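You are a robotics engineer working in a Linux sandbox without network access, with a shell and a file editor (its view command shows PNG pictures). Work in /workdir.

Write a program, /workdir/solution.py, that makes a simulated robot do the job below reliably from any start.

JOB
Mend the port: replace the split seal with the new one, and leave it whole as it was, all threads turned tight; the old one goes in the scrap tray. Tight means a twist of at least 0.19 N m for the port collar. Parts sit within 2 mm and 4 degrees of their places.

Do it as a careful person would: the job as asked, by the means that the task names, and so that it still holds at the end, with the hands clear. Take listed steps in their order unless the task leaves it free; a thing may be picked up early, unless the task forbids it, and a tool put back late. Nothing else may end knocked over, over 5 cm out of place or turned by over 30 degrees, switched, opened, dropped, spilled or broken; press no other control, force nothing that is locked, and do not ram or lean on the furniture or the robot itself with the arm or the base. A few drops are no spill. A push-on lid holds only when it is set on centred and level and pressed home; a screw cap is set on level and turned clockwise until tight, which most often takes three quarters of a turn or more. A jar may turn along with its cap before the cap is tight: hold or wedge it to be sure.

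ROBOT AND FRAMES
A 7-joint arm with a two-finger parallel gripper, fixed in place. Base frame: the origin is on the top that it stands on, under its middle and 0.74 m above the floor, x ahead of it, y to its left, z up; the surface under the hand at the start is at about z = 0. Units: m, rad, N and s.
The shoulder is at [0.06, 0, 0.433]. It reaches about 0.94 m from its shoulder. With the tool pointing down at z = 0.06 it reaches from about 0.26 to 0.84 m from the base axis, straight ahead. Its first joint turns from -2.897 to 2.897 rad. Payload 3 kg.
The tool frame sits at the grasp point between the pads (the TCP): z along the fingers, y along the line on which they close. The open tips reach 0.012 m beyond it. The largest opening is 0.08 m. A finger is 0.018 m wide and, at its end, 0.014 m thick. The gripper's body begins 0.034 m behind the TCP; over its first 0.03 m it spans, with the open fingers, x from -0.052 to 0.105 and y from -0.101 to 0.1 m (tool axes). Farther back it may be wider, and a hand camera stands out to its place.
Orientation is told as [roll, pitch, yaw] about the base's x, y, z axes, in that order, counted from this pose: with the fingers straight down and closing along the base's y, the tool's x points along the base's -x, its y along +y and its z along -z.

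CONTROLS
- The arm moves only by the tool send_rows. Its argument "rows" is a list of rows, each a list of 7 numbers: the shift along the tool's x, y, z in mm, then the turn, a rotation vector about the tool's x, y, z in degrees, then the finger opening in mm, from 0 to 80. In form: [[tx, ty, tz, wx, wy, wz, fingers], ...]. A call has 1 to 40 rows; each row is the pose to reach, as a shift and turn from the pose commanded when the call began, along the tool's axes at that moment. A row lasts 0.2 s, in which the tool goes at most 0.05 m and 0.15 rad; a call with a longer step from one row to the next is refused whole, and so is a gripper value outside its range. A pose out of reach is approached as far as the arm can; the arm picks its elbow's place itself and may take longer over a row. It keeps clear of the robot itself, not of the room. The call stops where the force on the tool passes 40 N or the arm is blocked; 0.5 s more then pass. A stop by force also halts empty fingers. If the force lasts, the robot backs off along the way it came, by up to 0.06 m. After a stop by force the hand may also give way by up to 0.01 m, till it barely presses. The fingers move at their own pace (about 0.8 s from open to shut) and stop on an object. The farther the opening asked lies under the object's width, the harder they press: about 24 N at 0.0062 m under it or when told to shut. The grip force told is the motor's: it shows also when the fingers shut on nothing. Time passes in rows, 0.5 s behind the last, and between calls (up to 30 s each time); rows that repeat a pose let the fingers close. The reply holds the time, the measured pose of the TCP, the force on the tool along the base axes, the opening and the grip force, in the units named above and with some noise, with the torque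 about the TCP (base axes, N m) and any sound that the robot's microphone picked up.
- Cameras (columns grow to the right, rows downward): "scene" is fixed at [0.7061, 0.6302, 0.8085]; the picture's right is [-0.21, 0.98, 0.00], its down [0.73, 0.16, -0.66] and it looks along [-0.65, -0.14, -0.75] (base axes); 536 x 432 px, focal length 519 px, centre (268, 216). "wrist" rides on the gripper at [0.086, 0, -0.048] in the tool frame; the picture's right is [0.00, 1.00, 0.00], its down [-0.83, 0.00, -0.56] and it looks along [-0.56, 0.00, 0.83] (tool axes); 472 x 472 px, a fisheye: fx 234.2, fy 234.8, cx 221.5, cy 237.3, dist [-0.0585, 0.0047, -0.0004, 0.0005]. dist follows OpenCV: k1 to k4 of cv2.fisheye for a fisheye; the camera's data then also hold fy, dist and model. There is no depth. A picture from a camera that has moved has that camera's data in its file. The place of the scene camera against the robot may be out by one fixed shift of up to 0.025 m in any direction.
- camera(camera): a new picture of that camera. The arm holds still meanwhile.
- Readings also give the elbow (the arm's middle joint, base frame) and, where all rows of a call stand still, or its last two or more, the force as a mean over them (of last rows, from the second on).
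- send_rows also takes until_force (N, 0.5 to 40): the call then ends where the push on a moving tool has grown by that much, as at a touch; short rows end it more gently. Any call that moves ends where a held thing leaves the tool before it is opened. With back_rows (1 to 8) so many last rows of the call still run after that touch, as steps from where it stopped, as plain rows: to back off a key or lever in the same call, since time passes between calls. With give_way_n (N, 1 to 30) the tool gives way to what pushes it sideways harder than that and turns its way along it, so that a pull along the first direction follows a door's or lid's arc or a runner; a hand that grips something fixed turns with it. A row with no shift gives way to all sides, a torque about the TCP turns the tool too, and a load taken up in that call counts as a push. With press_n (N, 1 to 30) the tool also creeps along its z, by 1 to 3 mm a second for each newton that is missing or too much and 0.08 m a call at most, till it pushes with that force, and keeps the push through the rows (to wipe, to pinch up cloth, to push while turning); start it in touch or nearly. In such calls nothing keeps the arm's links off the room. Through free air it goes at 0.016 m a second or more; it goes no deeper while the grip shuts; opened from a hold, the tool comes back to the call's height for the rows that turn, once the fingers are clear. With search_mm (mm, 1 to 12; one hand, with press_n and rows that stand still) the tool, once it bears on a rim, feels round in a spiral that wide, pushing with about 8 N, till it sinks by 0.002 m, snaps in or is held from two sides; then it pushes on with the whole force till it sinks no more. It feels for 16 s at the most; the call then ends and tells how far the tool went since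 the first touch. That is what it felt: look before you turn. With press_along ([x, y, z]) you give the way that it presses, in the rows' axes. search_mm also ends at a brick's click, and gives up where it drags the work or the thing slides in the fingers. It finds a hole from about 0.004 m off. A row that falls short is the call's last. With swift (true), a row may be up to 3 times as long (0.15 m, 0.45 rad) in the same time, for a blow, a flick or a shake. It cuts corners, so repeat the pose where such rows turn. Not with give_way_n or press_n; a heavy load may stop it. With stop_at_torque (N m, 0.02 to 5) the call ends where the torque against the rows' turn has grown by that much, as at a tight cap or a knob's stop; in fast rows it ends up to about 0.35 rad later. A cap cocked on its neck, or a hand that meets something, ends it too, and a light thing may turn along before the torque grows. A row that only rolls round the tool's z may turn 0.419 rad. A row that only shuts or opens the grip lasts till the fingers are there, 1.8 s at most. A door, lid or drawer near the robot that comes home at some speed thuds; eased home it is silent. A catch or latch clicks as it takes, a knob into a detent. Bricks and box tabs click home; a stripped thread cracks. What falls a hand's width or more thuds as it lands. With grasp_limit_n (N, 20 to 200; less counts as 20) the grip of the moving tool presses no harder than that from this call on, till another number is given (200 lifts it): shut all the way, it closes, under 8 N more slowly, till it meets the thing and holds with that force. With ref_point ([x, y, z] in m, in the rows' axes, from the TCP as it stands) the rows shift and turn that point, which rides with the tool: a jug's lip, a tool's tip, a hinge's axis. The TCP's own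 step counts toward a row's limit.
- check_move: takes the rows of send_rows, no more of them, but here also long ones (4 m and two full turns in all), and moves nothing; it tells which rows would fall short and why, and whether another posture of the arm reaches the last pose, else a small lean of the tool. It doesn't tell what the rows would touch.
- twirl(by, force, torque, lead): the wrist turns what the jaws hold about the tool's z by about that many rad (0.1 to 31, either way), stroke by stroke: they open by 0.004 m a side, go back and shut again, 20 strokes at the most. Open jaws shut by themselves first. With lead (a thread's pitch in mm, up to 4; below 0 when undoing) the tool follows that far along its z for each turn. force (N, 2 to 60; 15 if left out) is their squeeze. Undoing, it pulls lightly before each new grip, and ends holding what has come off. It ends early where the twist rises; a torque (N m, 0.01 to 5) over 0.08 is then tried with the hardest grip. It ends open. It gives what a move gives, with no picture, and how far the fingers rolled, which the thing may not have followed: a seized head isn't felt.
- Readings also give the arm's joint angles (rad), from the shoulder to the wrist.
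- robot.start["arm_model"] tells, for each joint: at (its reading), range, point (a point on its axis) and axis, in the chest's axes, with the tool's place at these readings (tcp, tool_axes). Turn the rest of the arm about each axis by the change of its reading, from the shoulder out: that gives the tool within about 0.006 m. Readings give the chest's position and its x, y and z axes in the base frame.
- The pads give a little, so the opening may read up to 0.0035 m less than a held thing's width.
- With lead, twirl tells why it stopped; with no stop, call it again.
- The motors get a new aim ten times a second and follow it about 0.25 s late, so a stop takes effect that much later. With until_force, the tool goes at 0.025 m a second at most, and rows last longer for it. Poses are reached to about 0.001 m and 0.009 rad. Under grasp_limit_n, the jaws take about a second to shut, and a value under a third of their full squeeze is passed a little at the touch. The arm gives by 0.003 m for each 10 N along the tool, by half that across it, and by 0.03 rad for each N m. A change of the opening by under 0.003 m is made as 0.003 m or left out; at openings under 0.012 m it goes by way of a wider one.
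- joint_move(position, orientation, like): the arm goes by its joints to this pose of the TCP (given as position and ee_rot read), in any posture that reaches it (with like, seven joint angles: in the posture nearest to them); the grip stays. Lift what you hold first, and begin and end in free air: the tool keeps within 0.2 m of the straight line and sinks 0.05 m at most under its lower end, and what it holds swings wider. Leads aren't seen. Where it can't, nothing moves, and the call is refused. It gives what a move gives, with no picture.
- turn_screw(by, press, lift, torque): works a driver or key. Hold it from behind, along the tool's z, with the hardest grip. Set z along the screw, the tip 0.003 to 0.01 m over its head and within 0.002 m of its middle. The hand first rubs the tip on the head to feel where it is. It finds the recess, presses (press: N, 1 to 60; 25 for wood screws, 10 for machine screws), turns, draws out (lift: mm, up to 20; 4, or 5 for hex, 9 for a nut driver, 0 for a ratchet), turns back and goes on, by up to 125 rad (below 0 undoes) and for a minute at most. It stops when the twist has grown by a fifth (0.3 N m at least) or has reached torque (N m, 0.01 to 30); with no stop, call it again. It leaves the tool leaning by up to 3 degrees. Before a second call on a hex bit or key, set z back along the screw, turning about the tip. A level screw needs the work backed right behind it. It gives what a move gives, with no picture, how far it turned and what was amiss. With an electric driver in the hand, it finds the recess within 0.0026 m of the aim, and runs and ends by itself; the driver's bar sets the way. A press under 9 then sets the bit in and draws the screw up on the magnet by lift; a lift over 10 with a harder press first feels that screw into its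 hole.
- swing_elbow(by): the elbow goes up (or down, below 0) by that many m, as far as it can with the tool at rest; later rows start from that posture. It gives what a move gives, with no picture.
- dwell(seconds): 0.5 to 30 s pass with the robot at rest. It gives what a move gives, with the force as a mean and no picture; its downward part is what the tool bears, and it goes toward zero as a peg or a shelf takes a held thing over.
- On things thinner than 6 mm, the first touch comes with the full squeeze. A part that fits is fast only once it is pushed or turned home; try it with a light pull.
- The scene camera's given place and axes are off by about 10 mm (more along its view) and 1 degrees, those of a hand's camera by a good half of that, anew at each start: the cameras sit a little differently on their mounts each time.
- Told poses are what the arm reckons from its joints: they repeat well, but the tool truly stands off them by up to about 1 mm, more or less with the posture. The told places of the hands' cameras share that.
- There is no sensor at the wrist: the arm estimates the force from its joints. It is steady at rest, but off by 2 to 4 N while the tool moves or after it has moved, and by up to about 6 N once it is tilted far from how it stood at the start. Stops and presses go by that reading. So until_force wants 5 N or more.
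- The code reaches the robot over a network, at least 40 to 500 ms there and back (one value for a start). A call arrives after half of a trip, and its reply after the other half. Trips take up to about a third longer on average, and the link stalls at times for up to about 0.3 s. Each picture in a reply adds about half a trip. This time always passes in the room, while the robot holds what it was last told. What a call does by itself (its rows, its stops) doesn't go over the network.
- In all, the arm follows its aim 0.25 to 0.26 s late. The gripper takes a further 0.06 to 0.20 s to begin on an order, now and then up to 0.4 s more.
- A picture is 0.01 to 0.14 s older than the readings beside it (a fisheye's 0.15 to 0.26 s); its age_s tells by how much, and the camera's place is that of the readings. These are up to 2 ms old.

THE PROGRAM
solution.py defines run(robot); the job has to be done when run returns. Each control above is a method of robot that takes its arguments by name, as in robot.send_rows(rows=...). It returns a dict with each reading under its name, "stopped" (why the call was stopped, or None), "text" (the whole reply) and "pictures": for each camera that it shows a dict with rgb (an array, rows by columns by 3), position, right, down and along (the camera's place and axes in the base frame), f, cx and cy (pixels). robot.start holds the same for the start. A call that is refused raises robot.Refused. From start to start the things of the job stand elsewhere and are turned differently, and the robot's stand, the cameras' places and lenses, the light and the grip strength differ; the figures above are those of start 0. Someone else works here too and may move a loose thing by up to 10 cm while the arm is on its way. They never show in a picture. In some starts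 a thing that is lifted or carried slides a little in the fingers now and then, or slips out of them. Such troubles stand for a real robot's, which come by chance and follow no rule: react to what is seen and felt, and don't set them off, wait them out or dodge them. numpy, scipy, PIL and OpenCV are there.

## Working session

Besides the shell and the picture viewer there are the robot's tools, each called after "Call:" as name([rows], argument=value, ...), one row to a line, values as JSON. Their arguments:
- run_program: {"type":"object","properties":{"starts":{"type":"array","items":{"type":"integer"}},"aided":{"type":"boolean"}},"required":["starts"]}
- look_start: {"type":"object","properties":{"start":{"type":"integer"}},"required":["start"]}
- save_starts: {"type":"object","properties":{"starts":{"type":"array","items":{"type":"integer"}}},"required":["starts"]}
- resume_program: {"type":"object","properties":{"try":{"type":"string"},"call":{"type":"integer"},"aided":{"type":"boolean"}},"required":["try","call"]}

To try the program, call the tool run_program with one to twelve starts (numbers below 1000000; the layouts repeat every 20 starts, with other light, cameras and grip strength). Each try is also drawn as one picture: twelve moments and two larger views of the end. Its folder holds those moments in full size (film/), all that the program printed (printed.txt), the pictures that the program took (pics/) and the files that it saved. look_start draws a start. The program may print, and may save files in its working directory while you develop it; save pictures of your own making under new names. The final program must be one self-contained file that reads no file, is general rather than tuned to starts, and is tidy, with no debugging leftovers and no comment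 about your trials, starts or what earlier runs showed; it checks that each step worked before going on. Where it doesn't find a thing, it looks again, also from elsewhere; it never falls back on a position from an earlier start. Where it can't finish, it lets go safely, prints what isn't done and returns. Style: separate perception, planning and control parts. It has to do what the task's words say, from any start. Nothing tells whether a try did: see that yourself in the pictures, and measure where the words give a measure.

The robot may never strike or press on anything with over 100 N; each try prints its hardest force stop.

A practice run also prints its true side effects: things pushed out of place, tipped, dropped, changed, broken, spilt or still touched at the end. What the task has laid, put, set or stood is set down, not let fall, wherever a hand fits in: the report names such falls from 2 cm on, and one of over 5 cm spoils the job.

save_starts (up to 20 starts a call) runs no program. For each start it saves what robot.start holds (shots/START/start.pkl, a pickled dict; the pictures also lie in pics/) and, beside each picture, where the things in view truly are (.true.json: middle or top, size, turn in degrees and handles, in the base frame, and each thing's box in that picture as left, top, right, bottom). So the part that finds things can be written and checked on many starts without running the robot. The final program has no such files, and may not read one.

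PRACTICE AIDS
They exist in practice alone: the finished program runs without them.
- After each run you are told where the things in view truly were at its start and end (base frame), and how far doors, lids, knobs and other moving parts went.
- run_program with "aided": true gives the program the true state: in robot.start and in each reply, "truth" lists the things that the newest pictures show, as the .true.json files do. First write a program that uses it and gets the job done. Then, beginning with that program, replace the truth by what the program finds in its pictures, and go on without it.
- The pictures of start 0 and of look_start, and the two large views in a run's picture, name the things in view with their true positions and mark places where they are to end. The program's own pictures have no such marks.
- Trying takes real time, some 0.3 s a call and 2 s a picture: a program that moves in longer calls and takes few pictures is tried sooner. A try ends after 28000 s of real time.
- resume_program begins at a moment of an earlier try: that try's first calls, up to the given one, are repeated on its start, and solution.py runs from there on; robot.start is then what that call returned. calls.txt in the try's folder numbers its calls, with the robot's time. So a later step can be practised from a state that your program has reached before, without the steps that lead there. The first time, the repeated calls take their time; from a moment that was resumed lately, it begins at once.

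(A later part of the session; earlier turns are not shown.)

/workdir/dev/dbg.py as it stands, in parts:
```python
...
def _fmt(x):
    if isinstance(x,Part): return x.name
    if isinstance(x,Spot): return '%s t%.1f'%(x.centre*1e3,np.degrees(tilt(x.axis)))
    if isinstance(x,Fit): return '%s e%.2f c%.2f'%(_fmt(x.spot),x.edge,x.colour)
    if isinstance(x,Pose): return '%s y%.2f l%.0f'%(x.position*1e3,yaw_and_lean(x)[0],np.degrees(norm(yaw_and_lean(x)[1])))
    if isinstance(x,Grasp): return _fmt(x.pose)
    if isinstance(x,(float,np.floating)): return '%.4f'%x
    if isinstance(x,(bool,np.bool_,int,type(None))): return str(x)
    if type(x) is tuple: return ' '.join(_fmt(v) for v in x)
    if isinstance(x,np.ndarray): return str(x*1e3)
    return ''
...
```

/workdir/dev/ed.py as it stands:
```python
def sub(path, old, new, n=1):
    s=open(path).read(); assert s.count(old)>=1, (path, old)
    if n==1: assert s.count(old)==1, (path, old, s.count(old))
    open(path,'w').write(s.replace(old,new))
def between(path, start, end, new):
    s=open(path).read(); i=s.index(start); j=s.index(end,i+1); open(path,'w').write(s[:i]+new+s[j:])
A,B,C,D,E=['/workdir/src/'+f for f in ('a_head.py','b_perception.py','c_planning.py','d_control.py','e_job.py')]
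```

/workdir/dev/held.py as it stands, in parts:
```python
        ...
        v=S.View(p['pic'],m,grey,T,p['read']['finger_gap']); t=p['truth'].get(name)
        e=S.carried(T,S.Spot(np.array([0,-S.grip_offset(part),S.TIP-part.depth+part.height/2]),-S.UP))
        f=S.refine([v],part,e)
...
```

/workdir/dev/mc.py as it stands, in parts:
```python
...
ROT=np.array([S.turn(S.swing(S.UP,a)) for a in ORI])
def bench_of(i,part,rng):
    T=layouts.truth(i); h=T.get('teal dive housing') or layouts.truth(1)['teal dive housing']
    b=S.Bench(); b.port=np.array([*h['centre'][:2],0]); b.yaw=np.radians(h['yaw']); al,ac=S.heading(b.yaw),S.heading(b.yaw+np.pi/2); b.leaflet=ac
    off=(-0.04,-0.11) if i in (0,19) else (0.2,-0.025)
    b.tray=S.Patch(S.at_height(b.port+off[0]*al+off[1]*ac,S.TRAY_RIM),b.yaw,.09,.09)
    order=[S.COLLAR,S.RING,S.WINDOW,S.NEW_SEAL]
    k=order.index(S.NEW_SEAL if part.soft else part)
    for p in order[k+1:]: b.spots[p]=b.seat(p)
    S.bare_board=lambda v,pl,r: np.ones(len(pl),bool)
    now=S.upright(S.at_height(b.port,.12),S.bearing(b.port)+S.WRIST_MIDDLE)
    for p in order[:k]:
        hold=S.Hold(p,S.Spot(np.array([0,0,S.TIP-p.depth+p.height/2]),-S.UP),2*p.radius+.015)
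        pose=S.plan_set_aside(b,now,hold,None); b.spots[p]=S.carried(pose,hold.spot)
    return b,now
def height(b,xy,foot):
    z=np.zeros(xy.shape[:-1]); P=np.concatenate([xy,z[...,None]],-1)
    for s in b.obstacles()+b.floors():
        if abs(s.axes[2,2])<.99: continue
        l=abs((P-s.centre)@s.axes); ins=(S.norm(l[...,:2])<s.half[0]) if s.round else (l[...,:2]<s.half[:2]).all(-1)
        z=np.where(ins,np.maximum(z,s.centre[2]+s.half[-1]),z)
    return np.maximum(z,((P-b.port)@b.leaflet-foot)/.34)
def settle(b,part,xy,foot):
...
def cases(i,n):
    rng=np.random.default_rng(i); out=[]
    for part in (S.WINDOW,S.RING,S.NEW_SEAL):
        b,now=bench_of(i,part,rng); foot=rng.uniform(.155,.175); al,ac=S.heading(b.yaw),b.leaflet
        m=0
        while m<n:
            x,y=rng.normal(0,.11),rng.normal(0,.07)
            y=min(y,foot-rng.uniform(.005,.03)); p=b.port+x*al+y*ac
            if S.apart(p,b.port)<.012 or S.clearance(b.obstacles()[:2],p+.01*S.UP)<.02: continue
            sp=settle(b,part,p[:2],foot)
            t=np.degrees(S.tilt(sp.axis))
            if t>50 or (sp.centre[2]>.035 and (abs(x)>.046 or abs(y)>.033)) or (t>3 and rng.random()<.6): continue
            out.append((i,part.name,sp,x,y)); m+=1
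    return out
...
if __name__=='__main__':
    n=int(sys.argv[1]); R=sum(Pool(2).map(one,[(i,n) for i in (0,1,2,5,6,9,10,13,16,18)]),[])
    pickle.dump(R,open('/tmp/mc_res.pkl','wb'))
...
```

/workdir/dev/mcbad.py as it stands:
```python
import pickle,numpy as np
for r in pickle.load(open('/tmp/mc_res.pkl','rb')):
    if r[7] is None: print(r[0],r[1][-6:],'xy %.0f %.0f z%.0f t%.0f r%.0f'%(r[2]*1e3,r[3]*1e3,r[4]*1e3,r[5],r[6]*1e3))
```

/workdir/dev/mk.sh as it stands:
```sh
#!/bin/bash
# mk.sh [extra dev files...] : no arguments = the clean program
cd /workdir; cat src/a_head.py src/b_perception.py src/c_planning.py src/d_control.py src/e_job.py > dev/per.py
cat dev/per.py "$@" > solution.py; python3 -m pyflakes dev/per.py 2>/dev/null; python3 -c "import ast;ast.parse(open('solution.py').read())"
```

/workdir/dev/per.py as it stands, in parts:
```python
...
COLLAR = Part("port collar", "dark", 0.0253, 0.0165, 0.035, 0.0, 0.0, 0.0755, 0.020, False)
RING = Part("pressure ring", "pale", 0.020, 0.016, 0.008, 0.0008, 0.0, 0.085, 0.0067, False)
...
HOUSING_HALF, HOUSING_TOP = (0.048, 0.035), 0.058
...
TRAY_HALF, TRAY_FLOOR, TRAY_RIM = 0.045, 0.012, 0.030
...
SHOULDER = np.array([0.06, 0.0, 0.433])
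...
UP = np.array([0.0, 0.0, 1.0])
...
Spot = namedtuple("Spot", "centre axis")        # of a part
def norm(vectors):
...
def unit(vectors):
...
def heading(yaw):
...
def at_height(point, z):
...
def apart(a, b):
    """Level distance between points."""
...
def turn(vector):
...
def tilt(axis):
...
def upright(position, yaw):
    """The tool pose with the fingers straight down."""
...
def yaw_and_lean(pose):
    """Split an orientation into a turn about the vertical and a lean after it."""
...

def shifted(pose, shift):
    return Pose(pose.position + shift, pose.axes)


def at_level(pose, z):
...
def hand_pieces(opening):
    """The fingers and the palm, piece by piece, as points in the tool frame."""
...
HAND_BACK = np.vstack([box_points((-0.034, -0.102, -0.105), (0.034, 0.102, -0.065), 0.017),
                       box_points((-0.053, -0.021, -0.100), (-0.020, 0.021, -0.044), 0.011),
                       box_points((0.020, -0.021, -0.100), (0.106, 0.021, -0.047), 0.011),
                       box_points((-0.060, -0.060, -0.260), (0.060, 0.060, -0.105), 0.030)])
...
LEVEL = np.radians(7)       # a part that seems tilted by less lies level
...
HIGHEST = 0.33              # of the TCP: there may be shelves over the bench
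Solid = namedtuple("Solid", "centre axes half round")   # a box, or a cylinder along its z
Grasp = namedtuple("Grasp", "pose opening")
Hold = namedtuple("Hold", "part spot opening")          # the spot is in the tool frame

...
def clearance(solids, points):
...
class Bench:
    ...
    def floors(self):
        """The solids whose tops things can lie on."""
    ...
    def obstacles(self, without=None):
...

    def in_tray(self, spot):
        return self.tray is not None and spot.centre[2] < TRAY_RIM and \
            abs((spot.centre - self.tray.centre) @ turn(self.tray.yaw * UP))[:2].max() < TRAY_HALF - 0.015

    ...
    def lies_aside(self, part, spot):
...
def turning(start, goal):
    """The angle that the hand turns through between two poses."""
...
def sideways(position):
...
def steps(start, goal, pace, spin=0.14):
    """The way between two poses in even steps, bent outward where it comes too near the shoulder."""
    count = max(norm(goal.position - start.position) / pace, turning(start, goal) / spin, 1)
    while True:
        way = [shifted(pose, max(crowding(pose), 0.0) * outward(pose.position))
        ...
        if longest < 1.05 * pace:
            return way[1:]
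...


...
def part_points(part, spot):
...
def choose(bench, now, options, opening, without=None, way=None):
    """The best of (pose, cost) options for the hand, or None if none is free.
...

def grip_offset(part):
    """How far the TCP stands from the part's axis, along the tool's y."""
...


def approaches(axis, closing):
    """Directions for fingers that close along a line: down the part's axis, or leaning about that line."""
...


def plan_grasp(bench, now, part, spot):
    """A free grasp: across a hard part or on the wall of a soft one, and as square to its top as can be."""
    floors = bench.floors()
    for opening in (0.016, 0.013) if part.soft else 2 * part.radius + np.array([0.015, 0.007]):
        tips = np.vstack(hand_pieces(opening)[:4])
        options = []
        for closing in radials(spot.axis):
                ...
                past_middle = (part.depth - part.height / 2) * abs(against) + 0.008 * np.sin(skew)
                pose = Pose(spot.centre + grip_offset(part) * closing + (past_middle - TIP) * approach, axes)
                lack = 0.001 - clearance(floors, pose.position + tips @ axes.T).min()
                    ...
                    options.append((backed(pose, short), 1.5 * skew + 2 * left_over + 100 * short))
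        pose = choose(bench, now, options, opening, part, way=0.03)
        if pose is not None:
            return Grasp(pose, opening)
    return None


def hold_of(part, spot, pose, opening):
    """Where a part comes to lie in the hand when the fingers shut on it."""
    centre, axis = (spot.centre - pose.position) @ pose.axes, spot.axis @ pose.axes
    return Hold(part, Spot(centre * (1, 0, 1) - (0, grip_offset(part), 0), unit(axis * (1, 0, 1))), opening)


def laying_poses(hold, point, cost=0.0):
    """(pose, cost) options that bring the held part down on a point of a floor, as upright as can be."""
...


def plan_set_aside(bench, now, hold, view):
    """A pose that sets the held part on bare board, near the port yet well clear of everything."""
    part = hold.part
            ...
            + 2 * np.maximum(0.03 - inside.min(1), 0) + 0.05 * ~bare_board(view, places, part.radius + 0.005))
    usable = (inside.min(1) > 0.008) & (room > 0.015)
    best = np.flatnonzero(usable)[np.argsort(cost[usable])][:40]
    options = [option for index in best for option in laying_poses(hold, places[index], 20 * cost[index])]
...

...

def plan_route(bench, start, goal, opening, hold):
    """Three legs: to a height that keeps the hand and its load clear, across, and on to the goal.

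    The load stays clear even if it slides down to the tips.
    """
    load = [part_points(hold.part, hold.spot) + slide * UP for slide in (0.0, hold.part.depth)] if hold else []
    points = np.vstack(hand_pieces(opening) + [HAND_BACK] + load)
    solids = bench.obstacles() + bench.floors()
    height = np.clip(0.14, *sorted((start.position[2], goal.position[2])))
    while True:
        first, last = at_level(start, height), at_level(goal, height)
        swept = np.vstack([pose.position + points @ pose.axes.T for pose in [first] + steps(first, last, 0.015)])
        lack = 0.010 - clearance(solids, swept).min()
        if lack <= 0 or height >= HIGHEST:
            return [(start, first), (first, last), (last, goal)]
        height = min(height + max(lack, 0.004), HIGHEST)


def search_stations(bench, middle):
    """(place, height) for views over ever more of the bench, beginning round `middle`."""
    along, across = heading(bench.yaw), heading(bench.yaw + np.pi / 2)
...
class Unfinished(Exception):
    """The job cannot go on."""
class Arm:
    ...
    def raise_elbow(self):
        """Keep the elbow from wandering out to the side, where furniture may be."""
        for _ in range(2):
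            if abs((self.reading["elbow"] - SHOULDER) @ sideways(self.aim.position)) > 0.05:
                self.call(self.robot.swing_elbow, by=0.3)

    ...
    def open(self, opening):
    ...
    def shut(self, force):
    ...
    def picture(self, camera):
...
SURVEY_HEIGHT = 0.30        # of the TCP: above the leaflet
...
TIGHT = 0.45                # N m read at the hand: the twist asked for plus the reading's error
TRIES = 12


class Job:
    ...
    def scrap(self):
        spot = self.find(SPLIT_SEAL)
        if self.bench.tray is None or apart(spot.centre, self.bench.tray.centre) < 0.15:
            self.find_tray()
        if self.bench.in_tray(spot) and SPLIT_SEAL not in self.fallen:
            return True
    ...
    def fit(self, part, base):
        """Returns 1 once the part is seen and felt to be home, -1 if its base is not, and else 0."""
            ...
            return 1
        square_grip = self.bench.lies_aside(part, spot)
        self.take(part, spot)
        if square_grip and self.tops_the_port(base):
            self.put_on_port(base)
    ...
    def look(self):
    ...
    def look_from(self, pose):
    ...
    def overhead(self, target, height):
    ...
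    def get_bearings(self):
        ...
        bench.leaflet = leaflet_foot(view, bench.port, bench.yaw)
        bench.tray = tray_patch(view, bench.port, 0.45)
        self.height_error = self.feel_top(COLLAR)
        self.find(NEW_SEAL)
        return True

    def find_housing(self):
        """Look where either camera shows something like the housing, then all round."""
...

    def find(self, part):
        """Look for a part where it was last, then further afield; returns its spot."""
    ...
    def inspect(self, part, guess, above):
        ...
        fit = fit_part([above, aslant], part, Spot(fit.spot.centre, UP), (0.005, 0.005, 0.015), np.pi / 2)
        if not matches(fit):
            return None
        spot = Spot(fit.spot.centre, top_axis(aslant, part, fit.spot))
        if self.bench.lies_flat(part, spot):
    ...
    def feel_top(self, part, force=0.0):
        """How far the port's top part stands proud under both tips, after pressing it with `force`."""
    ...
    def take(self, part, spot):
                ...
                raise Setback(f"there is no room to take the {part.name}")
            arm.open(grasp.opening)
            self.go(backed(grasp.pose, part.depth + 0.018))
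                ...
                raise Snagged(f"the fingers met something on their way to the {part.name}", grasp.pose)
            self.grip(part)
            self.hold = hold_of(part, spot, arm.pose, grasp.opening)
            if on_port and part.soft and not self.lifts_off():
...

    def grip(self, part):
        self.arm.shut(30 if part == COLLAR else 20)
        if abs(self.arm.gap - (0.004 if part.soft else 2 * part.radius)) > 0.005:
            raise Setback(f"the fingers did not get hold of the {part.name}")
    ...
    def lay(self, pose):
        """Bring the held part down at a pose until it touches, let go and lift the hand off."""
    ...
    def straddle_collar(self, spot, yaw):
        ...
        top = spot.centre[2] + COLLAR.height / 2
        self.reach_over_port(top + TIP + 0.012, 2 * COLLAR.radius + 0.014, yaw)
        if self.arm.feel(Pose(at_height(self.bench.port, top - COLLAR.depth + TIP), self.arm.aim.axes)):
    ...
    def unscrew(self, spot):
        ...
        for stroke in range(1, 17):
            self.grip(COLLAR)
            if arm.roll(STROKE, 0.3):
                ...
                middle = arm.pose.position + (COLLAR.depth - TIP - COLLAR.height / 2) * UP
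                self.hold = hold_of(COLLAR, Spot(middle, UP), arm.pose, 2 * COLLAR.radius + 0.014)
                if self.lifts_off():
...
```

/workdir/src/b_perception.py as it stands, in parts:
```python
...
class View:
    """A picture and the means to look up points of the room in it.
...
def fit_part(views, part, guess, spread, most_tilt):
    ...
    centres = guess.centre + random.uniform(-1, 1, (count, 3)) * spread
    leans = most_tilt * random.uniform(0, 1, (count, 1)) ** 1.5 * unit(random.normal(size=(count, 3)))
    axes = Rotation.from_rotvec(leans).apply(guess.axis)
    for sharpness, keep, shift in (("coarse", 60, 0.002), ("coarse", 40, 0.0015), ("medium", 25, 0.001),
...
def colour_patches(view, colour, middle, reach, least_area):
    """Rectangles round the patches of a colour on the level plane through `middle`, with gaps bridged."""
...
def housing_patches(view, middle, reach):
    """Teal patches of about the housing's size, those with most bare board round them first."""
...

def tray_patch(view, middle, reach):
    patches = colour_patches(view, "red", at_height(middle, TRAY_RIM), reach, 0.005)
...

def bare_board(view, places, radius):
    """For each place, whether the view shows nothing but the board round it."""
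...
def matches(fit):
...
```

View /workdir/dev/v.png

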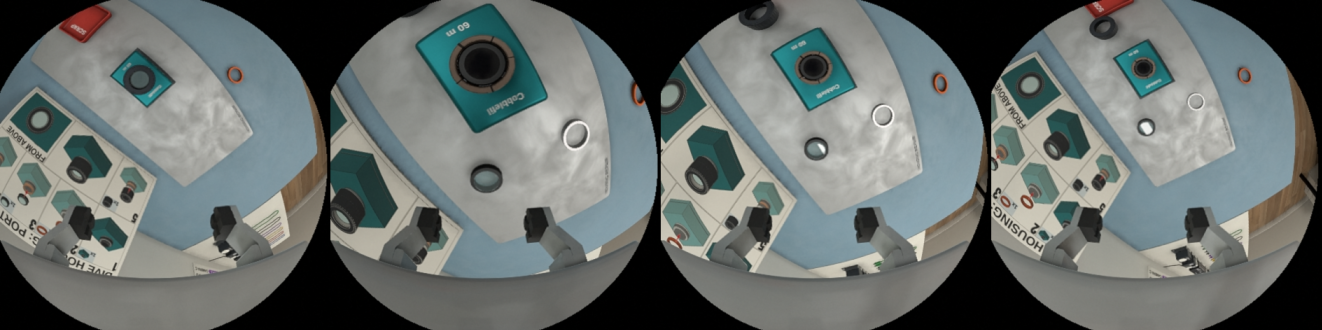

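```bash
cd /workdir && PYTHONPATH=dev python3 - <<'E'
from ed import *
between(B,'def tray_patch(','def bare_board(','''def tray_patches(view, middle, reach):
    """Red patches that may be the tray or a piece of it, the largest first."""
    patches = colour_patches(view, "red", at_height(middle, TRAY_RIM), reach, 0.001)
    return sorted((patch for patch in patches if patch.length < 0.15), key=lambda patch: -patch.width)


''')
between(E,'    def find_housing(self):','    def find(self, part):','''    def home_in(self, name, patches_in, half, low, stations):
        """Look from each (place, height) and move over the likeliest patch until it is seen whole from `low`."""
        for place, height in stations:
            for _ in range(3):
                pose = self.overhead(place, height)
                view = pose and self.look_from(pose)
                patches = view and patches_in(view, place, 0.1 + height)
                if not patches:
                    break
                patch = patches[0]
                if height == low and apart(view.eye, patch.centre) < 0.2 * low:
                    if norm(np.array([patch.length, patch.width]) / 2 - half) < 0.012:
                        return view, patch
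                    break
                place, height = patch.centre, low
        raise Unfinished(f"the {name} is nowhere to be seen")

    def find_housing(self):
        """Look where either camera shows something like the housing, then all round."""
        hints = housing_patches(self.look(), self.arm.aim.position, 0.45)[:1]
        hints += housing_patches(View(self.arm.picture("scene")), SHOULDER, 0.9)
        places = [hint.centre for hint in hints]
        places += [SHOULDER + 0.3 * heading(angle) for angle in (0.0, 0.7, 1.4, 0.7, -0.7, -1.4)]
        return self.home_in("housing", housing_patches, HOUSING_HALF, SURVEY_HEIGHT,
                            [(place, SURVEY_HEIGHT) for place in places])

    def find_tray(self, hints):
        stations = [(hint.centre, 0.12) for hint in hints]
        stations += search_stations(self.bench, hints[0].centre if hints else self.bench.port)
        _, self.bench.tray = self.home_in("scrap tray", tray_patches, TRAY_HALF, 0.12, stations)

''')
sub(E,'''        bench.tray = tray_patch(view, bench.port, 0.45)
        self.height_error = self.feel_top(COLLAR)
''','''        self.height_error = self.feel_top(COLLAR)
        hints = [patch for each in [view] + views for patch in tray_patches(each, bench.port, 0.4)]
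        self.find_tray(sorted(hints, key=lambda patch: -patch.width)[:2])
''')
sub(E,'''        if self.bench.tray is None or apart(spot.centre, self.bench.tray.centre) < 0.15:
            self.find_tray()
''','''        if apart(spot.centre, self.bench.tray.centre) < 0.15:
            self.find_tray([self.bench.tray])
''')
sub(E,'''        self.find_tray()
        self.lay(plan_scrap''','''        self.find_tray([self.bench.tray])
        self.lay(plan_scrap''')
sub(C,'''        return self.tray is not None and spot.centre[2] < TRAY_RIM and \\
            abs((spot.centre - self.tray.centre) @ turn(self.tray.yaw * UP))[:2].max() < TRAY_HALF - 0.015
''','''        offset = (spot.centre - self.tray.centre) @ turn(self.tray.yaw * UP)
        return spot.centre[2] < TRAY_RIM and abs(offset[:2]).max() < TRAY_HALF - 0.015
''')
# parts are not where something else is
sub(E,'''        if not matches(fit):
            return None
        spot = Spot(fit.spot.centre, top_axis''','''        if not matches(fit) or self.bench.taken(part, fit.spot):
            return None
        spot = Spot(fit.spot.centre, top_axis''')
sub(C,'''    def in_tray(self, spot):''','''    def taken(self, part, spot):
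        """Whether something else is in this spot; on the port, parts nest in each other."""
        return apart(spot.centre, self.port) > 0.02 and clearance(self.obstacles(part), spot.centre) < 0

    def in_tray(self, spot):''')
sub(E,'''        square_grip = self.bench.lies_aside(part, spot)
        self.take(part, spot)
''','''        lay_aside = self.bench.lies_aside(part, spot)
        self.take(part, spot)
        square_grip = lay_aside and tilt(-self.hold.spot.axis) < LEVEL / 2
''')
# set-aside places
sub(C,'''    usable = (inside.min(1) > 0.008) & (room > 0.015)
''','''    if bench.leaflet is not None:
        cost += np.maximum((places - bench.port) @ unit(bench.leaflet), 0)
    usable = (inside.min(1) > 0.008) & (room > 0.015)
''')
sub(C,'near the port yet well clear of everything."""','near the port yet well clear of everything, the leaflet most of all."""')
sub(C,'''    """A pose that sets the held part on bare board, near the port yet well clear of everything, the leaflet most of all."""''','''    """A pose that sets the held part on bare board: near the port, clear of all else, away from the leaflet."""''')
between(C,'def plan_route(','def search_stations(','''def plan_route(bench, start, goal, opening, hold):
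    """The legs of a way: to a height that keeps the hand and its load clear, across upright, and to the goal.

    The load stays clear even if it slides down to the tips.
    """
    load = [part_points(hold.part, hold.spot) + slide * UP for slide in (0.0, hold.part.depth)] if hold else []
    points = np.vstack(hand_pieces(opening) + [HAND_BACK] + load)
    solids = bench.obstacles() + bench.floors()
    height = np.clip(0.14, *sorted((start.position[2], goal.position[2])))
    while True:
        first, last = at_level(start, height), at_level(goal, height)
        stops = [first, righted(first), righted(last), last]
        way = [first] + [pose for leg in zip(stops, stops[1:]) for pose in steps(*leg, 0.015)]
        lack = 0.010 - clearance(solids, np.vstack([pose.position + points @ pose.axes.T for pose in way])).min()
        if lack <= 0 or height >= HIGHEST:
            return list(zip([start] + stops, stops + [goal]))
        height = min(height + max(lack, 0.004), HIGHEST)


''')
sub(A,'''def shifted(pose, shift):''','''def leans(pose):
    return tilt(-pose.axes[:, 2]) > 0.05


def righted(pose):
    return upright(pose.position, yaw_and_lean(pose)[0]) if leans(pose) else pose


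def shifted(pose, shift):''')
sub(D,'''        for _ in range(2):
            if abs((self.reading["elbow"] - SHOULDER) @ sideways(self.aim.position)) > 0.05:
''','''        for _ in range(2):
            if abs((self.reading["elbow"] - SHOULDER) @ sideways(self.aim.position)) > 0.05 and not leans(self.aim):
''')
sub(C,'''    count = max(norm(goal.position - start.position) / pace, turning(start, goal) / spin, 1)
''','''    leaning = norm(yaw_and_lean(goal)[1] - yaw_and_lean(start)[1])
    count = max(norm(goal.position - start.position) / pace, turning(start, goal) / spin, leaning / 0.07, 1)
''')
sub(B,'    leans = most_tilt * random','    tilts = most_tilt * random')
sub(B,'Rotation.from_rotvec(leans)','Rotation.from_rotvec(tilts)')
sub('dev/mc.py','b.leaflet=ac','b.leaflet=ac*.16')
sub('dev/mc.py','((P-b.port)@b.leaflet-foot)','((P-b.port)@S.unit(b.leaflet)-foot)')
sub('dev/mc.py','foot=rng.uniform(.155,.175); al,ac=S.heading(b.yaw),b.leaflet','foot=FOOT[i]; al,ac=S.heading(b.yaw),S.unit(b.leaflet)')
sub('dev/mc.py','b.leaflet=ac*.16','b.leaflet=ac*(FOOT[i]-.002)')
sub('dev/mc.py','def bench_of','FOOT={0:.189,1:.187,2:.17,5:.167,6:.18,9:.156,10:.185,13:.171,16:.188,18:.162,7:.155,14:.152}\ndef bench_of')
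sub('dev/mc.py','(0,1,2,5,6,9,10,13,16,18)','(0,1,2,5,7,9,10,13,14,18)')
E
dev/mk.sh; rm /tmp/mc_*; time python3 dev/mc.py 30; python3 dev/mcbad.py | paste - -
```

```text
port window 4 / 300 {'base flat': '1/8', 'byhousing flat': '1/87', 'byhousing tilted': '0/9', 'leaflet flat': '0/4', 'leaflet tilted': '0/5', 'other flat': '2/134', 'other tilted': '0/15', 'top flat': '0/22', 'top tilted': '0/16'}
pressure ring 16 / 300 {'base flat': '3/13', 'base tilted': '0/1', 'byhousing flat': '2/67', 'byhousing tilted': '3/19', 'leaflet flat': '0/11', 'leaflet tilted': '2/5', 'other flat': '5/158', 'other tilted': '1/11', 'top flat': '0/5', 'top tilted': '0/10'}
new seal 5 / 300 {'base flat': '0/6', 'base tilted': '0/1', 'byhousing flat': '0/85', 'byhousing tilted': '1/13', 'leaflet flat': '0/13', 'leaflet tilted': '1/5', 'other flat': '1/134', 'other tilted': '2/19', 'top flat': '0/6', 'top tilted': '0/18'}
time mean 0.28 max 1.76 leans Counter({0: 720, 10: 98, 20: 42, 30: 10, 40: 5})
0 window xy -81 -38 z16 t0 r495	0 e ring xy 5 64 z12 t0 r625
0 e ring xy -73 -43 z16 t10 r498	0 e ring xy 337 -5 z4 t0 r878
0 e ring xy -111 -49 z12 t0 r464	0 w seal xy 132 45 z23 t20 r717
0 w seal xy -90 -68 z25 t45 r470	2 e ring xy 47 -62 z15 t10 r266
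2 e ring xy 24 -70 z12 t0 r277	2 e ring xy 38 -62 z16 t10 r272
2 e ring xy 150 -91 z12 t0 r179	2 e ring xy 90 -188 z4 t0 r159
2 w seal xy 51 144 z9 t10 r434	7 e ring xy -358 -37 z4 t0 r273
7 e ring xy -1 107 z12 t0 r607	10 window xy -121 -51 z16 t0 r314
10 window xy 182 -12 z20 t0 r601	10 e ring xy -162 -205 z4 t0 r218
10 w seal xy -128 -147 z4 t0 r263	13 e ring xy 220 -20 z24 t25 r620
13 e ring xy -12 158 z13 t30 r529	13 w seal xy 239 29 z25 t40 r657
14 e ring xy -2 107 z12 t0 r606	18 window xy -219 -99 z16 t0 r243
18 e ring xy -119 132 z10 t15 r489	
real	3m10.186s
user	5m15.030s
sys	0m3.863s
```

```bash
cd /workdir && PYTHONPATH=dev python3 - <<'E'
from ed import *
sub(C,'''Grasp = namedtuple("Grasp", "pose opening")
''','''Grip = namedtuple("Grip", "offset opening width")       # the TCP's distance from the part's axis; gap before and after
Grasp = namedtuple("Grasp", "pose grip")
''')
between(C,'def grip_offset(part):','def approaches(','''def grips(part):
    """The ways to hold a part, the best first: across a hard one, or by a thin wall."""
    across = [Grip(0.0, 2 * part.radius + room, 2 * part.radius) for room in (0.015, 0.007)]
    by_wall = [Grip(part.radius - 0.0033, opening, 0.004) for opening in (0.016, 0.013)]
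    return by_wall if part.soft else across + by_wall if part == RING else across


''')
sub(C,'''    """A free grasp: across a hard part or on the wall of a soft one, and as square to its top as can be."""
    floors = bench.floors()
    for opening in (0.016, 0.013) if part.soft else 2 * part.radius + np.array([0.015, 0.007]):
        tips = np.vstack(hand_pieces(opening)[:4])
''','''    """A free grasp, as square to the part's top as can be."""
    floors = bench.floors()
    for grip in grips(part):
        tips = np.vstack(hand_pieces(grip.opening)[:4])
''')
sub(C,'grip_offset(part) * closing','grip.offset * closing')
sub(C,'''        pose = choose(bench, now, options, opening, part, way=0.03)
        if pose is not None:
            return Grasp(pose, opening)
''','''        pose = choose(bench, now, options, grip.opening, part, way=0.03)
        if pose is not None:
            return Grasp(pose, grip)
''')
sub(C,'def hold_of(part, spot, pose, opening):','def hold_of(part, spot, pose, grip):')
sub(C,'(0, grip_offset(part), 0), unit(axis * (1, 0, 1))), opening)','(0, grip.offset, 0), unit(axis * (1, 0, 1))), grip.opening)')
sub(E,'arm.open(grasp.opening)','arm.open(grasp.grip.opening)')
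sub(E,'''            self.grip(part)
            self.hold = hold_of(part, spot, arm.pose, grasp.opening)''','''            self.grip(part, grasp.grip)
            self.hold = hold_of(part, spot, arm.pose, grasp.grip)''')
sub(E,'''    def grip(self, part):
        self.arm.shut(30 if part == COLLAR else 20)
        if abs(self.arm.gap - (0.004 if part.soft else 2 * part.radius)) > 0.005:''','''    def grip(self, part, grip):
        self.arm.shut(30 if part == COLLAR else 20)
        if abs(self.arm.gap - grip.width) > 0.005:''')
s=open(E).read()
s=s.replace('self.grip(COLLAR)','self.grip(COLLAR, COLLAR_GRIP)').replace('arm.pose, 2 * COLLAR.radius + 0.014)','arm.pose, COLLAR_GRIP)').replace('2 * COLLAR.radius + 0.014','COLLAR_GRIP.opening')
s=s.replace('TRIES = 12\n','COLLAR_GRIP = grips(COLLAR)[0]\nTRIES = 12\n')
open(E,'w').write(s)
sub(E,'''        square_grip = lay_aside and tilt(-self.hold.spot.axis) < LEVEL / 2
''','''        square_grip = lay_aside and is_square(self.hold)
''')
sub(C,'def laying_poses(','''def is_square(hold):
    """Whether a part is held straight and in the best way, as it has to be to go on the port."""
    return tilt(-hold.spot.axis) < LEVEL / 2 and hold.spot.centre[1] == -grips(hold.part)[0].offset


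def laying_poses(''')
sub('dev/dbg.py',"if isinstance(x,Grasp): return _fmt(x.pose)","if isinstance(x,Grasp): return _fmt(x.pose)+' o%.0f'%(x.grip.opening*1e3)")
sub('dev/held.py','S.grip_offset(part)','S.grips(part)[0].offset')
E
dev/mk.sh; python3 dev/mc.py 30; python3 dev/mcbad.py | paste - -; dev/mk.sh dev/dbg.py dev/drop.py
```

```text
port window 4 / 300 {'base flat': '1/8', 'byhousing flat': '1/87', 'byhousing tilted': '0/9', 'leaflet flat': '0/4', 'leaflet tilted': '0/5', 'other flat': '2/134', 'other tilted': '0/15', 'top flat': '0/22', 'top tilted': '0/16'}
pressure ring 8 / 300 {'base flat': '3/13', 'base tilted': '0/1', 'byhousing flat': '1/67', 'byhousing tilted': '0/19', 'leaflet flat': '0/11', 'leaflet tilted': '2/5', 'other flat': '2/158', 'other tilted': '0/11', 'top flat': '0/5', 'top tilted': '0/10'}
new seal 5 / 300 {'base flat': '0/6', 'base tilted': '0/1', 'byhousing flat': '0/85', 'byhousing tilted': '1/13', 'leaflet flat': '0/13', 'leaflet tilted': '1/5', 'other flat': '1/134', 'other tilted': '2/19', 'top flat': '0/6', 'top tilted': '0/18'}
time mean 0.28 max 1.71 leans Counter({0: 727, 10: 98, 20: 43, 30: 10, 40: 5})
0 window xy -81 -38 z16 t0 r495	0 e ring xy 5 64 z12 t0 r625
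0 e ring xy 337 -5 z4 t0 r878	0 w seal xy 132 45 z23 t20 r717
0 w seal xy -90 -68 z25 t45 r470	2 e ring xy 150 -91 z12 t0 r179
2 e ring xy 90 -188 z4 t0 r159	2 w seal xy 51 144 z9 t10 r434
7 e ring xy -358 -37 z4 t0 r273	10 window xy -121 -51 z16 t0 r314
10 window xy 182 -12 z20 t0 r601	10 e ring xy -162 -205 z4 t0 r218
10 w seal xy -128 -147 z4 t0 r263	13 e ring xy -12 158 z13 t30 r529
13 w seal xy 239 29 z25 t40 r657	18 window xy -219 -99 z16 t0 r243
18 e ring xy -119 132 z10 t15 r489	
```

Call:
run_program(starts=[32,33,34,35,36,37,38,39,40,42,45,47], aided=true)

```text
start 32: the program ran to its end; ended at 754 s after 577 calls; force stops 0; side effects: none; picture: runs/034_start32/film.png
truly, at the start (base frame, m): new seal middle [0.306, 0.223, 0.012], turned 78.0 degrees; port window middle [0.52, 0.19, 0.076], turned 0.0 degrees; silver pressure ring middle [0.52, 0.19, 0.085], turned 0.0 degrees; port collar middle [0.52, 0.19, 0.076], turned 0.0 degrees; scrap tray top [0.72, 0.165, 0.012], turned 0.0 degrees; housing port leaflet middle [0.576, 0.444, 0.133], turned -2.0 degrees; teal dive housing middle [0.52, 0.19, 0.039], turned 0.0 degrees; housing repair board middle [0.52, 0.195, 0.008], turned 0.0 degrees; scrap tray middle [0.72, 0.165, 0.019], turned 0.0 degrees
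truly, at the end (base frame, m): port window middle [0.521, 0.19, 0.076], turned -92.0 degrees; silver pressure ring middle [0.522, 0.19, 0.085], turned 30.0 degrees; port collar middle [0.52, 0.19, 0.076], turned 121.0 degrees; split seal middle [0.721, 0.165, 0.016], turned -26.0 degrees; scrap tray top [0.72, 0.165, 0.012], turned 0.0 degrees; scrap tray middle [0.72, 0.165, 0.019], turned 0.0 degrees; teal dive housing middle [0.52, 0.19, 0.039], turned -1.0 degrees; housing repair board middle [0.52, 0.195, 0.008], turned 0.0 degrees; housing port leaflet middle [0.576, 0.444, 0.133], turned -2.0 degrees
The port is mended.
setbacks 5

start 33: the program ran to its end; ended at 1945 s after 1215 calls; force stops 0; side effects: none; picture: runs/034_start33/film.png
truly, at the start (base frame, m): new seal middle [0.328, 0.164, 0.012], turned -7.0 degrees; port window middle [0.42, 0.24, 0.076], turned 0.0 degrees; silver pressure ring middle [0.42, 0.24, 0.085], turned 0.0 degrees; port collar middle [0.42, 0.24, 0.076], turned 0.0 degrees; scrap tray top [0.62, 0.215, 0.012], turned 0.0 degrees; teal dive housing middle [0.42, 0.24, 0.039], turned 0.0 degrees; scrap tray middle [0.62, 0.215, 0.019], turned 0.0 degrees; housing repair board middle [0.42, 0.245, 0.008], turned 0.0 degrees
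truly, at the end (base frame, m): port window middle [0.42, 0.24, 0.076], turned 60.0 degrees; silver pressure ring middle [0.42, 0.24, 0.085], turned 144.0 degrees; port collar middle [0.42, 0.24, 0.076], turned -119.0 degrees; split seal middle [0.62, 0.215, 0.016], turned -42.0 degrees; scrap tray top [0.62, 0.215, 0.012], turned 0.0 degrees; teal dive housing middle [0.42, 0.24, 0.039], turned -1.0 degrees; scrap tray middle [0.62, 0.215, 0.019], turned 0.0 degrees; housing repair board middle [0.42, 0.245, 0.008], turned 0.0 degrees; housing port leaflet middle [0.403, 0.507, 0.133], turned -2.0 degrees
Trying again: the fingers did not get hold of the port collar.
Trying again: the fingers did not get hold of the port collar.
Trying again: the fingers did not get hold of the port collar.
The port is mended.
setbacks 9

start 34: the program ran to its end; ended at 1115 s after 779 calls; force stops 0; side effects: none; picture: runs/034_start34/film.png
truly, at the start (base frame, m): new seal middle [0.302, 0.179, 0.012], turned 61.0 degrees; port window middle [0.52, 0.29, 0.076], turned 0.0 degrees; silver pressure ring middle [0.52, 0.29, 0.085], turned 0.0 degrees; port collar middle [0.52, 0.29, 0.076], turned 0.0 degrees; scrap tray top [0.72, 0.265, 0.012], turned 0.0 degrees; teal dive housing middle [0.52, 0.29, 0.039], turned 0.0 degrees; housing repair board middle [0.52, 0.295, 0.008], turned 0.0 degrees; scrap tray middle [0.72, 0.265, 0.019], turned 0.0 degrees
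truly, at the end (base frame, m): port window middle [0.522, 0.29, 0.076], turned 164.0 degrees; silver pressure ring middle [0.522, 0.29, 0.085], turned -32.0 degrees; port collar middle [0.52, 0.29, 0.076], turned 118.0 degrees; split seal middle [0.72, 0.265, 0.016], turned -111.0 degrees; scrap tray top [0.72, 0.265, 0.012], turned 0.0 degrees; teal dive housing middle [0.52, 0.29, 0.039], turned -1.0 degrees; scrap tray middle [0.72, 0.265, 0.019], turned 0.0 degrees; housing repair board middle [0.52, 0.295, 0.008], turned 0.0 degrees; housing port leaflet middle [0.586, 0.537, 0.133], turned 0.0 degrees
The port is mended.
setbacks 6

start 35: the program ran to its end; ended at 1827 s after 1753 calls; force stops 1, the hardest at 40 N; side effects: none; picture: runs/034_start35/film.png
truly, at the start (base frame, m): new seal middle [0.283, 0.154, 0.012], turned 156.0 degrees; port window middle [0.52, 0.19, 0.076], turned 0.0 degrees; silver pressure ring middle [0.52, 0.19, 0.085], turned 0.0 degrees; port collar middle [0.52, 0.19, 0.076], turned 0.0 degrees; scrap tray top [0.72, 0.165, 0.012], turned 0.0 degrees; teal dive housing middle [0.52, 0.19, 0.039], turned 0.0 degrees; housing repair board middle [0.52, 0.195, 0.008], turned 0.0 degrees
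truly, at the end (base frame, m): new seal middle [0.621, 0.191, 0.012], turned 37.0 degrees; port window middle [0.42, 0.116, 0.015], turned -90.0 degrees; silver pressure ring middle [0.62, 0.116, 0.012], turned 30.0 degrees; port collar middle [0.392, 0.19, 0.026], turned 119.0 degrees; split seal middle [0.721, 0.165, 0.016], turned -51.0 degrees; scrap tray top [0.721, 0.165, 0.012], turned 0.0 degrees; teal dive housing middle [0.521, 0.191, 0.039], turned 0.0 degrees; scrap tray middle [0.721, 0.165, 0.019], turned 0.0 degrees; housing repair board middle [0.52, 0.195, 0.008], turned 0.0 degrees; housing port leaflet middle [0.502, 0.456, 0.133], turned 4.0 degrees
Giving up: the new seal would not go home.
Not done: fit the new seal, the window and the pressure ring; screw the collar on tight.
setbacks 3

start 36: the program ran to its end; ended at 2122 s after 1684 calls; force stops 0; side effects: none; picture: runs/034_start36/film.png
truly, at the start (base frame, m): new seal middle [0.295, -0.361, 0.012], turned -108.0 degrees; port window middle [0.29, -0.52, 0.076], turned -90.0 degrees; silver pressure ring middle [0.29, -0.52, 0.085], turned -90.0 degrees; port collar middle [0.29, -0.52, 0.076], turned -90.0 degrees; scrap tray top [0.265, -0.72, 0.012], turned -90.0 degrees; teal dive housing middle [0.29, -0.52, 0.039], turned -90.0 degrees; housing repair board middle [0.295, -0.52, 0.008], turned -90.0 degrees; housing port leaflet middle [0.574, -0.553, 0.133], turned -90.0 degrees; scrap tray middle [0.265, -0.72, 0.019], turned -90.0 degrees
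truly, at the end (base frame, m): new seal middle [0.317, -0.406, 0.012], turned 177.0 degrees; port window middle [0.29, -0.619, 0.015], turned -90.0 degrees; silver pressure ring middle [0.216, -0.621, 0.012], turned -75.0 degrees; port collar middle [0.228, -0.407, 0.026], turned 45.0 degrees; split seal middle [0.265, -0.719, 0.016], turned -150.0 degrees; scrap tray top [0.265, -0.72, 0.012], turned -90.0 degrees; teal dive housing middle [0.291, -0.519, 0.039], turned -90.0 degrees; housing repair board middle [0.295, -0.52, 0.008], turned -90.0 degrees; housing port leaflet middle [0.574, -0.553, 0.133], turned -90.0 degrees; scrap tray middle [0.265, -0.72, 0.019], turned -90.0 degrees
Giving up: the new seal would not go home.
Not done: fit the new seal, the window and the pressure ring; screw the collar on tight.
setbacks 5

start 37: the program ran to its end; ended at 1134 s after 732 calls; force stops 0; side effects: none; picture: runs/034_start37/film.png
truly, at the start (base frame, m): new seal middle [0.083, 0.39, 0.012], turned 71.0 degrees; port window middle [0.163, 0.573, 0.076], turned 45.0 degrees; silver pressure ring middle [0.163, 0.573, 0.085], turned 45.0 degrees; port collar middle [0.163, 0.573, 0.076], turned 45.0 degrees; scrap tray top [0.322, 0.697, 0.012], turned 45.0 degrees; teal dive housing middle [0.163, 0.573, 0.039], turned 45.0 degrees; housing repair board middle [0.159, 0.576, 0.008], turned 45.0 degrees; housing port leaflet middle [0.001, 0.785, 0.133], turned 47.0 degrees; scrap tray middle [0.322, 0.697, 0.019], turned 45.0 degrees
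truly, at the end (base frame, m): port window middle [0.162, 0.574, 0.076], turned -114.0 degrees; silver pressure ring middle [0.162, 0.574, 0.085], turned 22.0 degrees; port collar middle [0.162, 0.573, 0.076], turned 23.0 degrees; split seal middle [0.322, 0.696, 0.016], turned -16.0 degrees; scrap tray top [0.322, 0.696, 0.012], turned 45.0 degrees; teal dive housing middle [0.162, 0.573, 0.039], turned 44.0 degrees; scrap tray middle [0.322, 0.696, 0.019], turned 45.0 degrees; housing repair board middle [0.159, 0.576, 0.008], turned 45.0 degrees; housing port leaflet middle [0.001, 0.785, 0.133], turned 47.0 degrees
The port is mended.
setbacks 7

start 38: the program ran to its end; ended at 988 s after 812 calls; force stops 0; side effects: none; picture: runs/034_start38/film.png
truly, at the start (base frame, m): new seal middle [0.058, 0.349, 0.012], turned -165.0 degrees; port window middle [0.127, 0.467, 0.076], turned 45.0 degrees; silver pressure ring middle [0.127, 0.467, 0.085], turned 45.0 degrees; port collar middle [0.127, 0.467, 0.076], turned 45.0 degrees; scrap tray top [0.286, 0.59, 0.012], turned 45.0 degrees; teal dive housing middle [0.127, 0.467, 0.039], turned 45.0 degrees; housing port leaflet middle [-0.03, 0.676, 0.133], turned 48.0 degrees; housing repair board middle [0.124, 0.47, 0.008], turned 45.0 degrees
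truly, at the end (base frame, m): port window middle [0.128, 0.467, 0.076], turned 59.0 degrees; silver pressure ring middle [0.129, 0.468, 0.085], turned -30.0 degrees; port collar middle [0.127, 0.467, 0.076], turned 162.0 degrees; split seal middle [0.287, 0.591, 0.016], turned -4.0 degrees; scrap tray top [0.287, 0.591, 0.012], turned 45.0 degrees; scrap tray middle [0.287, 0.591, 0.019], turned 45.0 degrees; teal dive housing middle [0.127, 0.467, 0.039], turned 44.0 degrees; housing repair board middle [0.124, 0.47, 0.008], turned 45.0 degrees; housing port leaflet middle [-0.03, 0.676, 0.133], turned 48.0 degrees
The port is mended.
setbacks 4

start 39: the program ran to its end; ended at 821 s after 649 calls; force stops 0; side effects: none; picture: runs/034_start39/film.png
truly, at the start (base frame, m): new seal middle [0.28, 0.229, 0.012], turned -4.0 degrees; port window middle [0.42, 0.24, 0.076], turned 0.0 degrees; silver pressure ring middle [0.42, 0.24, 0.085], turned 0.0 degrees; port collar middle [0.42, 0.24, 0.076], turned 0.0 degrees; scrap tray top [0.375, 0.132, 0.012], turned -178.0 degrees; housing port leaflet middle [0.397, 0.512, 0.133], turned -4.0 degrees
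truly, at the end (base frame, m): new seal middle [0.42, 0.24, 0.068], turned -34.0 degrees; port window middle [0.501, 0.224, 0.015], turned -116.0 degrees; silver pressure ring middle [0.507, 0.177, 0.012], turned -51.0 degrees; port collar middle [0.544, 0.24, 0.026], turned 123.0 degrees; split seal middle [0.376, 0.132, 0.016], turned -62.0 degrees; scrap tray top [0.375, 0.132, 0.012], turned -178.0 degrees; teal dive housing middle [0.42, 0.24, 0.039], turned 0.0 degrees; housing repair board middle [0.42, 0.245, 0.008], turned 0.0 degrees; scrap tray middle [0.375, 0.132, 0.019], turned -178.0 degrees; housing port leaflet middle [0.397, 0.512, 0.133], turned -4.0 degrees
Trying again: there is no room to take the pressure ring.
Trying again: the part slipped out of the fingers.
Trying again: the part slipped out of the fingers.
Trying again: there is no room to take the port window.
Trying again: there is no room to take the port window.
Trying again: there is no room to take the port window.
Trying again: there is no room to take the port window.
Trying again: there is no room to take the port window.
Trying again: there is no room to take the port window.
Trying again: there is no room to take the port window.
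Trying again: there is no room to take the port window.
Trying again: there is no room to take the port window.
Trying again: there is no room to take the port window.
Trying again: there is no room to take the port window.
Trying again: there is no room to take the port window.
Trying again: there is no room to take the port window.
Trying again: there is no room to take the port window.
Trying again: there is no room to take the port window.
Trying again: there is no room to take the port window.
Trying again: there is no room to take the port window.
Trying again: there is no room to take the port window.
Trying again: there is no room to take the port window.
Trying again: there is no room to take the port window.
Trying again: there is no room to take the port window.
Trying again: there is no room to take the port window.
Trying again: there is no room to take the port window.
too many setbacks
setbacks 30

start 40: the program ran to its end; ended at 1875 s after 1383 calls; force stops 0; side effects: none; picture: runs/034_start40/film.png
truly, at the start (base frame, m): new seal middle [0.069, 0.367, 0.012], turned -167.0 degrees; port window middle [0.163, 0.573, 0.076], turned 45.0 degrees; silver pressure ring middle [0.163, 0.573, 0.085], turned 45.0 degrees; port collar middle [0.163, 0.573, 0.076], turned 45.0 degrees; split seal middle [0.163, 0.573, 0.068], turned 45.0 degrees; scrap tray top [0.214, 0.469, 0.012], turned 157.0 degrees; scrap tray middle [0.214, 0.469, 0.019], turned 157.0 degrees; teal dive housing middle [0.163, 0.573, 0.039], turned 45.0 degrees; housing repair board middle [0.159, 0.576, 0.008], turned 45.0 degrees
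truly, at the end (base frame, m): new seal middle [0.163, 0.574, 0.068], turned -156.0 degrees; port window middle [0.163, 0.573, 0.076], turned -70.0 degrees; silver pressure ring middle [0.163, 0.574, 0.085], turned -128.0 degrees; port collar middle [0.163, 0.573, 0.076], turned 171.0 degrees; split seal middle [0.215, 0.47, 0.016], turned 64.0 degrees; scrap tray top [0.214, 0.469, 0.012], turned 157.0 degrees; scrap tray middle [0.214, 0.469, 0.019], turned 157.0 degrees; teal dive housing middle [0.163, 0.573, 0.039], turned 44.0 degrees; housing repair board middle [0.159, 0.577, 0.008], turned 45.0 degrees
Trying again: the part slipped out of the fingers.
Trying again: the part slipped out of the fingers.
Trying again: the part slipped out of the fingers.
The port is mended.
setbacks 11

start 42: the program ran to its end; ended at 1324 s after 848 calls; force stops 0; side effects: none; picture: runs/034_start42/film.png
truly, at the start (base frame, m): new seal middle [0.377, 0.199, 0.004], turned 25.0 degrees; port window middle [0.403, -0.007, 0.076], turned -135.0 degrees; silver pressure ring middle [0.403, -0.007, 0.085], turned -135.0 degrees; port collar middle [0.403, -0.007, 0.076], turned -135.0 degrees; scrap tray top [0.244, -0.131, 0.012], turned -135.0 degrees; teal dive housing middle [0.403, -0.007, 0.039], turned -135.0 degrees
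truly, at the end (base frame, m): new seal middle [0.404, -0.008, 0.068], turned -141.0 degrees; port window middle [0.403, -0.008, 0.076], turned -38.0 degrees; silver pressure ring middle [0.404, -0.008, 0.085], turned -76.0 degrees; port collar middle [0.403, -0.007, 0.076], turned -141.0 degrees; split seal middle [0.256, -0.131, 0.016], turned 180.0 degrees; scrap tray top [0.244, -0.131, 0.012], turned -135.0 degrees; scrap tray middle [0.244, -0.131, 0.019], turned -135.0 degrees; teal dive housing middle [0.403, -0.007, 0.039], turned -136.0 degrees; housing repair board middle [0.407, -0.011, 0.008], turned -135.0 degrees; housing port leaflet middle [0.591, -0.195, 0.133], turned -133.0 degrees
Trying again: the part slipped out of the fingers.
Trying again: the part slipped out of the fingers.
The port is mended.
setbacks 9

start 45: the program ran to its end; ended at 589 s after 521 calls; force stops 0; side effects: none; picture: runs/034_start45/film.png
truly, at the start (base frame, m): new seal middle [0.432, 0.191, 0.012], turned -47.0 degrees; port window middle [0.47, 0.29, 0.076], turned 0.0 degrees; silver pressure ring middle [0.47, 0.29, 0.085], turned 0.0 degrees; port collar middle [0.47, 0.29, 0.076], turned 0.0 degrees; scrap tray top [0.67, 0.265, 0.012], turned 0.0 degrees; teal dive housing middle [0.47, 0.29, 0.039], turned 0.0 degrees; housing repair board middle [0.47, 0.295, 0.008], turned 0.0 degrees; scrap tray middle [0.67, 0.265, 0.019], turned 0.0 degrees; housing port leaflet middle [0.391, 0.553, 0.133], turned 0.0 degrees
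truly, at the end (base frame, m): new seal middle [0.432, 0.191, 0.012], turned -47.0 degrees; port window middle [0.57, 0.289, 0.015], turned 1.0 degrees; silver pressure ring middle [0.57, 0.214, 0.012], turned 31.0 degrees; port collar middle [0.345, 0.289, 0.026], turned 108.0 degrees; split seal middle [0.513, 0.288, 0.056], turned 0.0 degrees; scrap tray top [0.67, 0.265, 0.012], turned 0.0 degrees; housing port leaflet middle [0.391, 0.553, 0.133], turned 0.0 degrees; teal dive housing middle [0.47, 0.289, 0.039], turned 0.0 degrees; housing repair board middle [0.47, 0.295, 0.008], turned 0.0 degrees
Giving up: the split seal is nowhere to be seen.
Not done: put the split seal in the scrap tray; fit the new seal, the window and the pressure ring; screw the collar on tight.
setbacks 1

start 47: the program ran to its end; ended at 2006 s after 1742 calls; force stops 0; side effects: none; picture: runs/034_start47/film.png
truly, at the start (base frame, m): new seal middle [0.233, 0.262, 0.011], turned -59.0 degrees; port window middle [0.52, 0.29, 0.076], turned 0.0 degrees; port collar middle [0.52, 0.29, 0.076], turned 0.0 degrees; scrap tray top [0.72, 0.265, 0.012], turned 0.0 degrees
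truly, at the end (base frame, m): new seal middle [0.621, 0.29, 0.012], turned -119.0 degrees; port window middle [0.411, 0.216, 0.015], turned -92.0 degrees; silver pressure ring middle [0.619, 0.214, 0.012], turned 30.0 degrees; port collar middle [0.394, 0.291, 0.026], turned 111.0 degrees; split seal middle [0.721, 0.264, 0.016], turned -36.0 degrees; scrap tray top [0.722, 0.265, 0.012], turned 0.0 degrees; teal dive housing middle [0.519, 0.29, 0.039], turned 0.0 degrees; scrap tray middle [0.722, 0.265, 0.019], turned 0.0 degrees; housing repair board middle [0.52, 0.295, 0.008], turned 0.0 degrees; housing port leaflet middle [0.598, 0.542, 0.133], turned 0.0 degrees
Trying again: the part slipped out of the fingers.
Trying again: the part slipped out of the fingers.
Giving up: the new seal would not go home.
Not done: fit the new seal, the window and the pressure ring; screw the collar on tight.
setbacks 9
```

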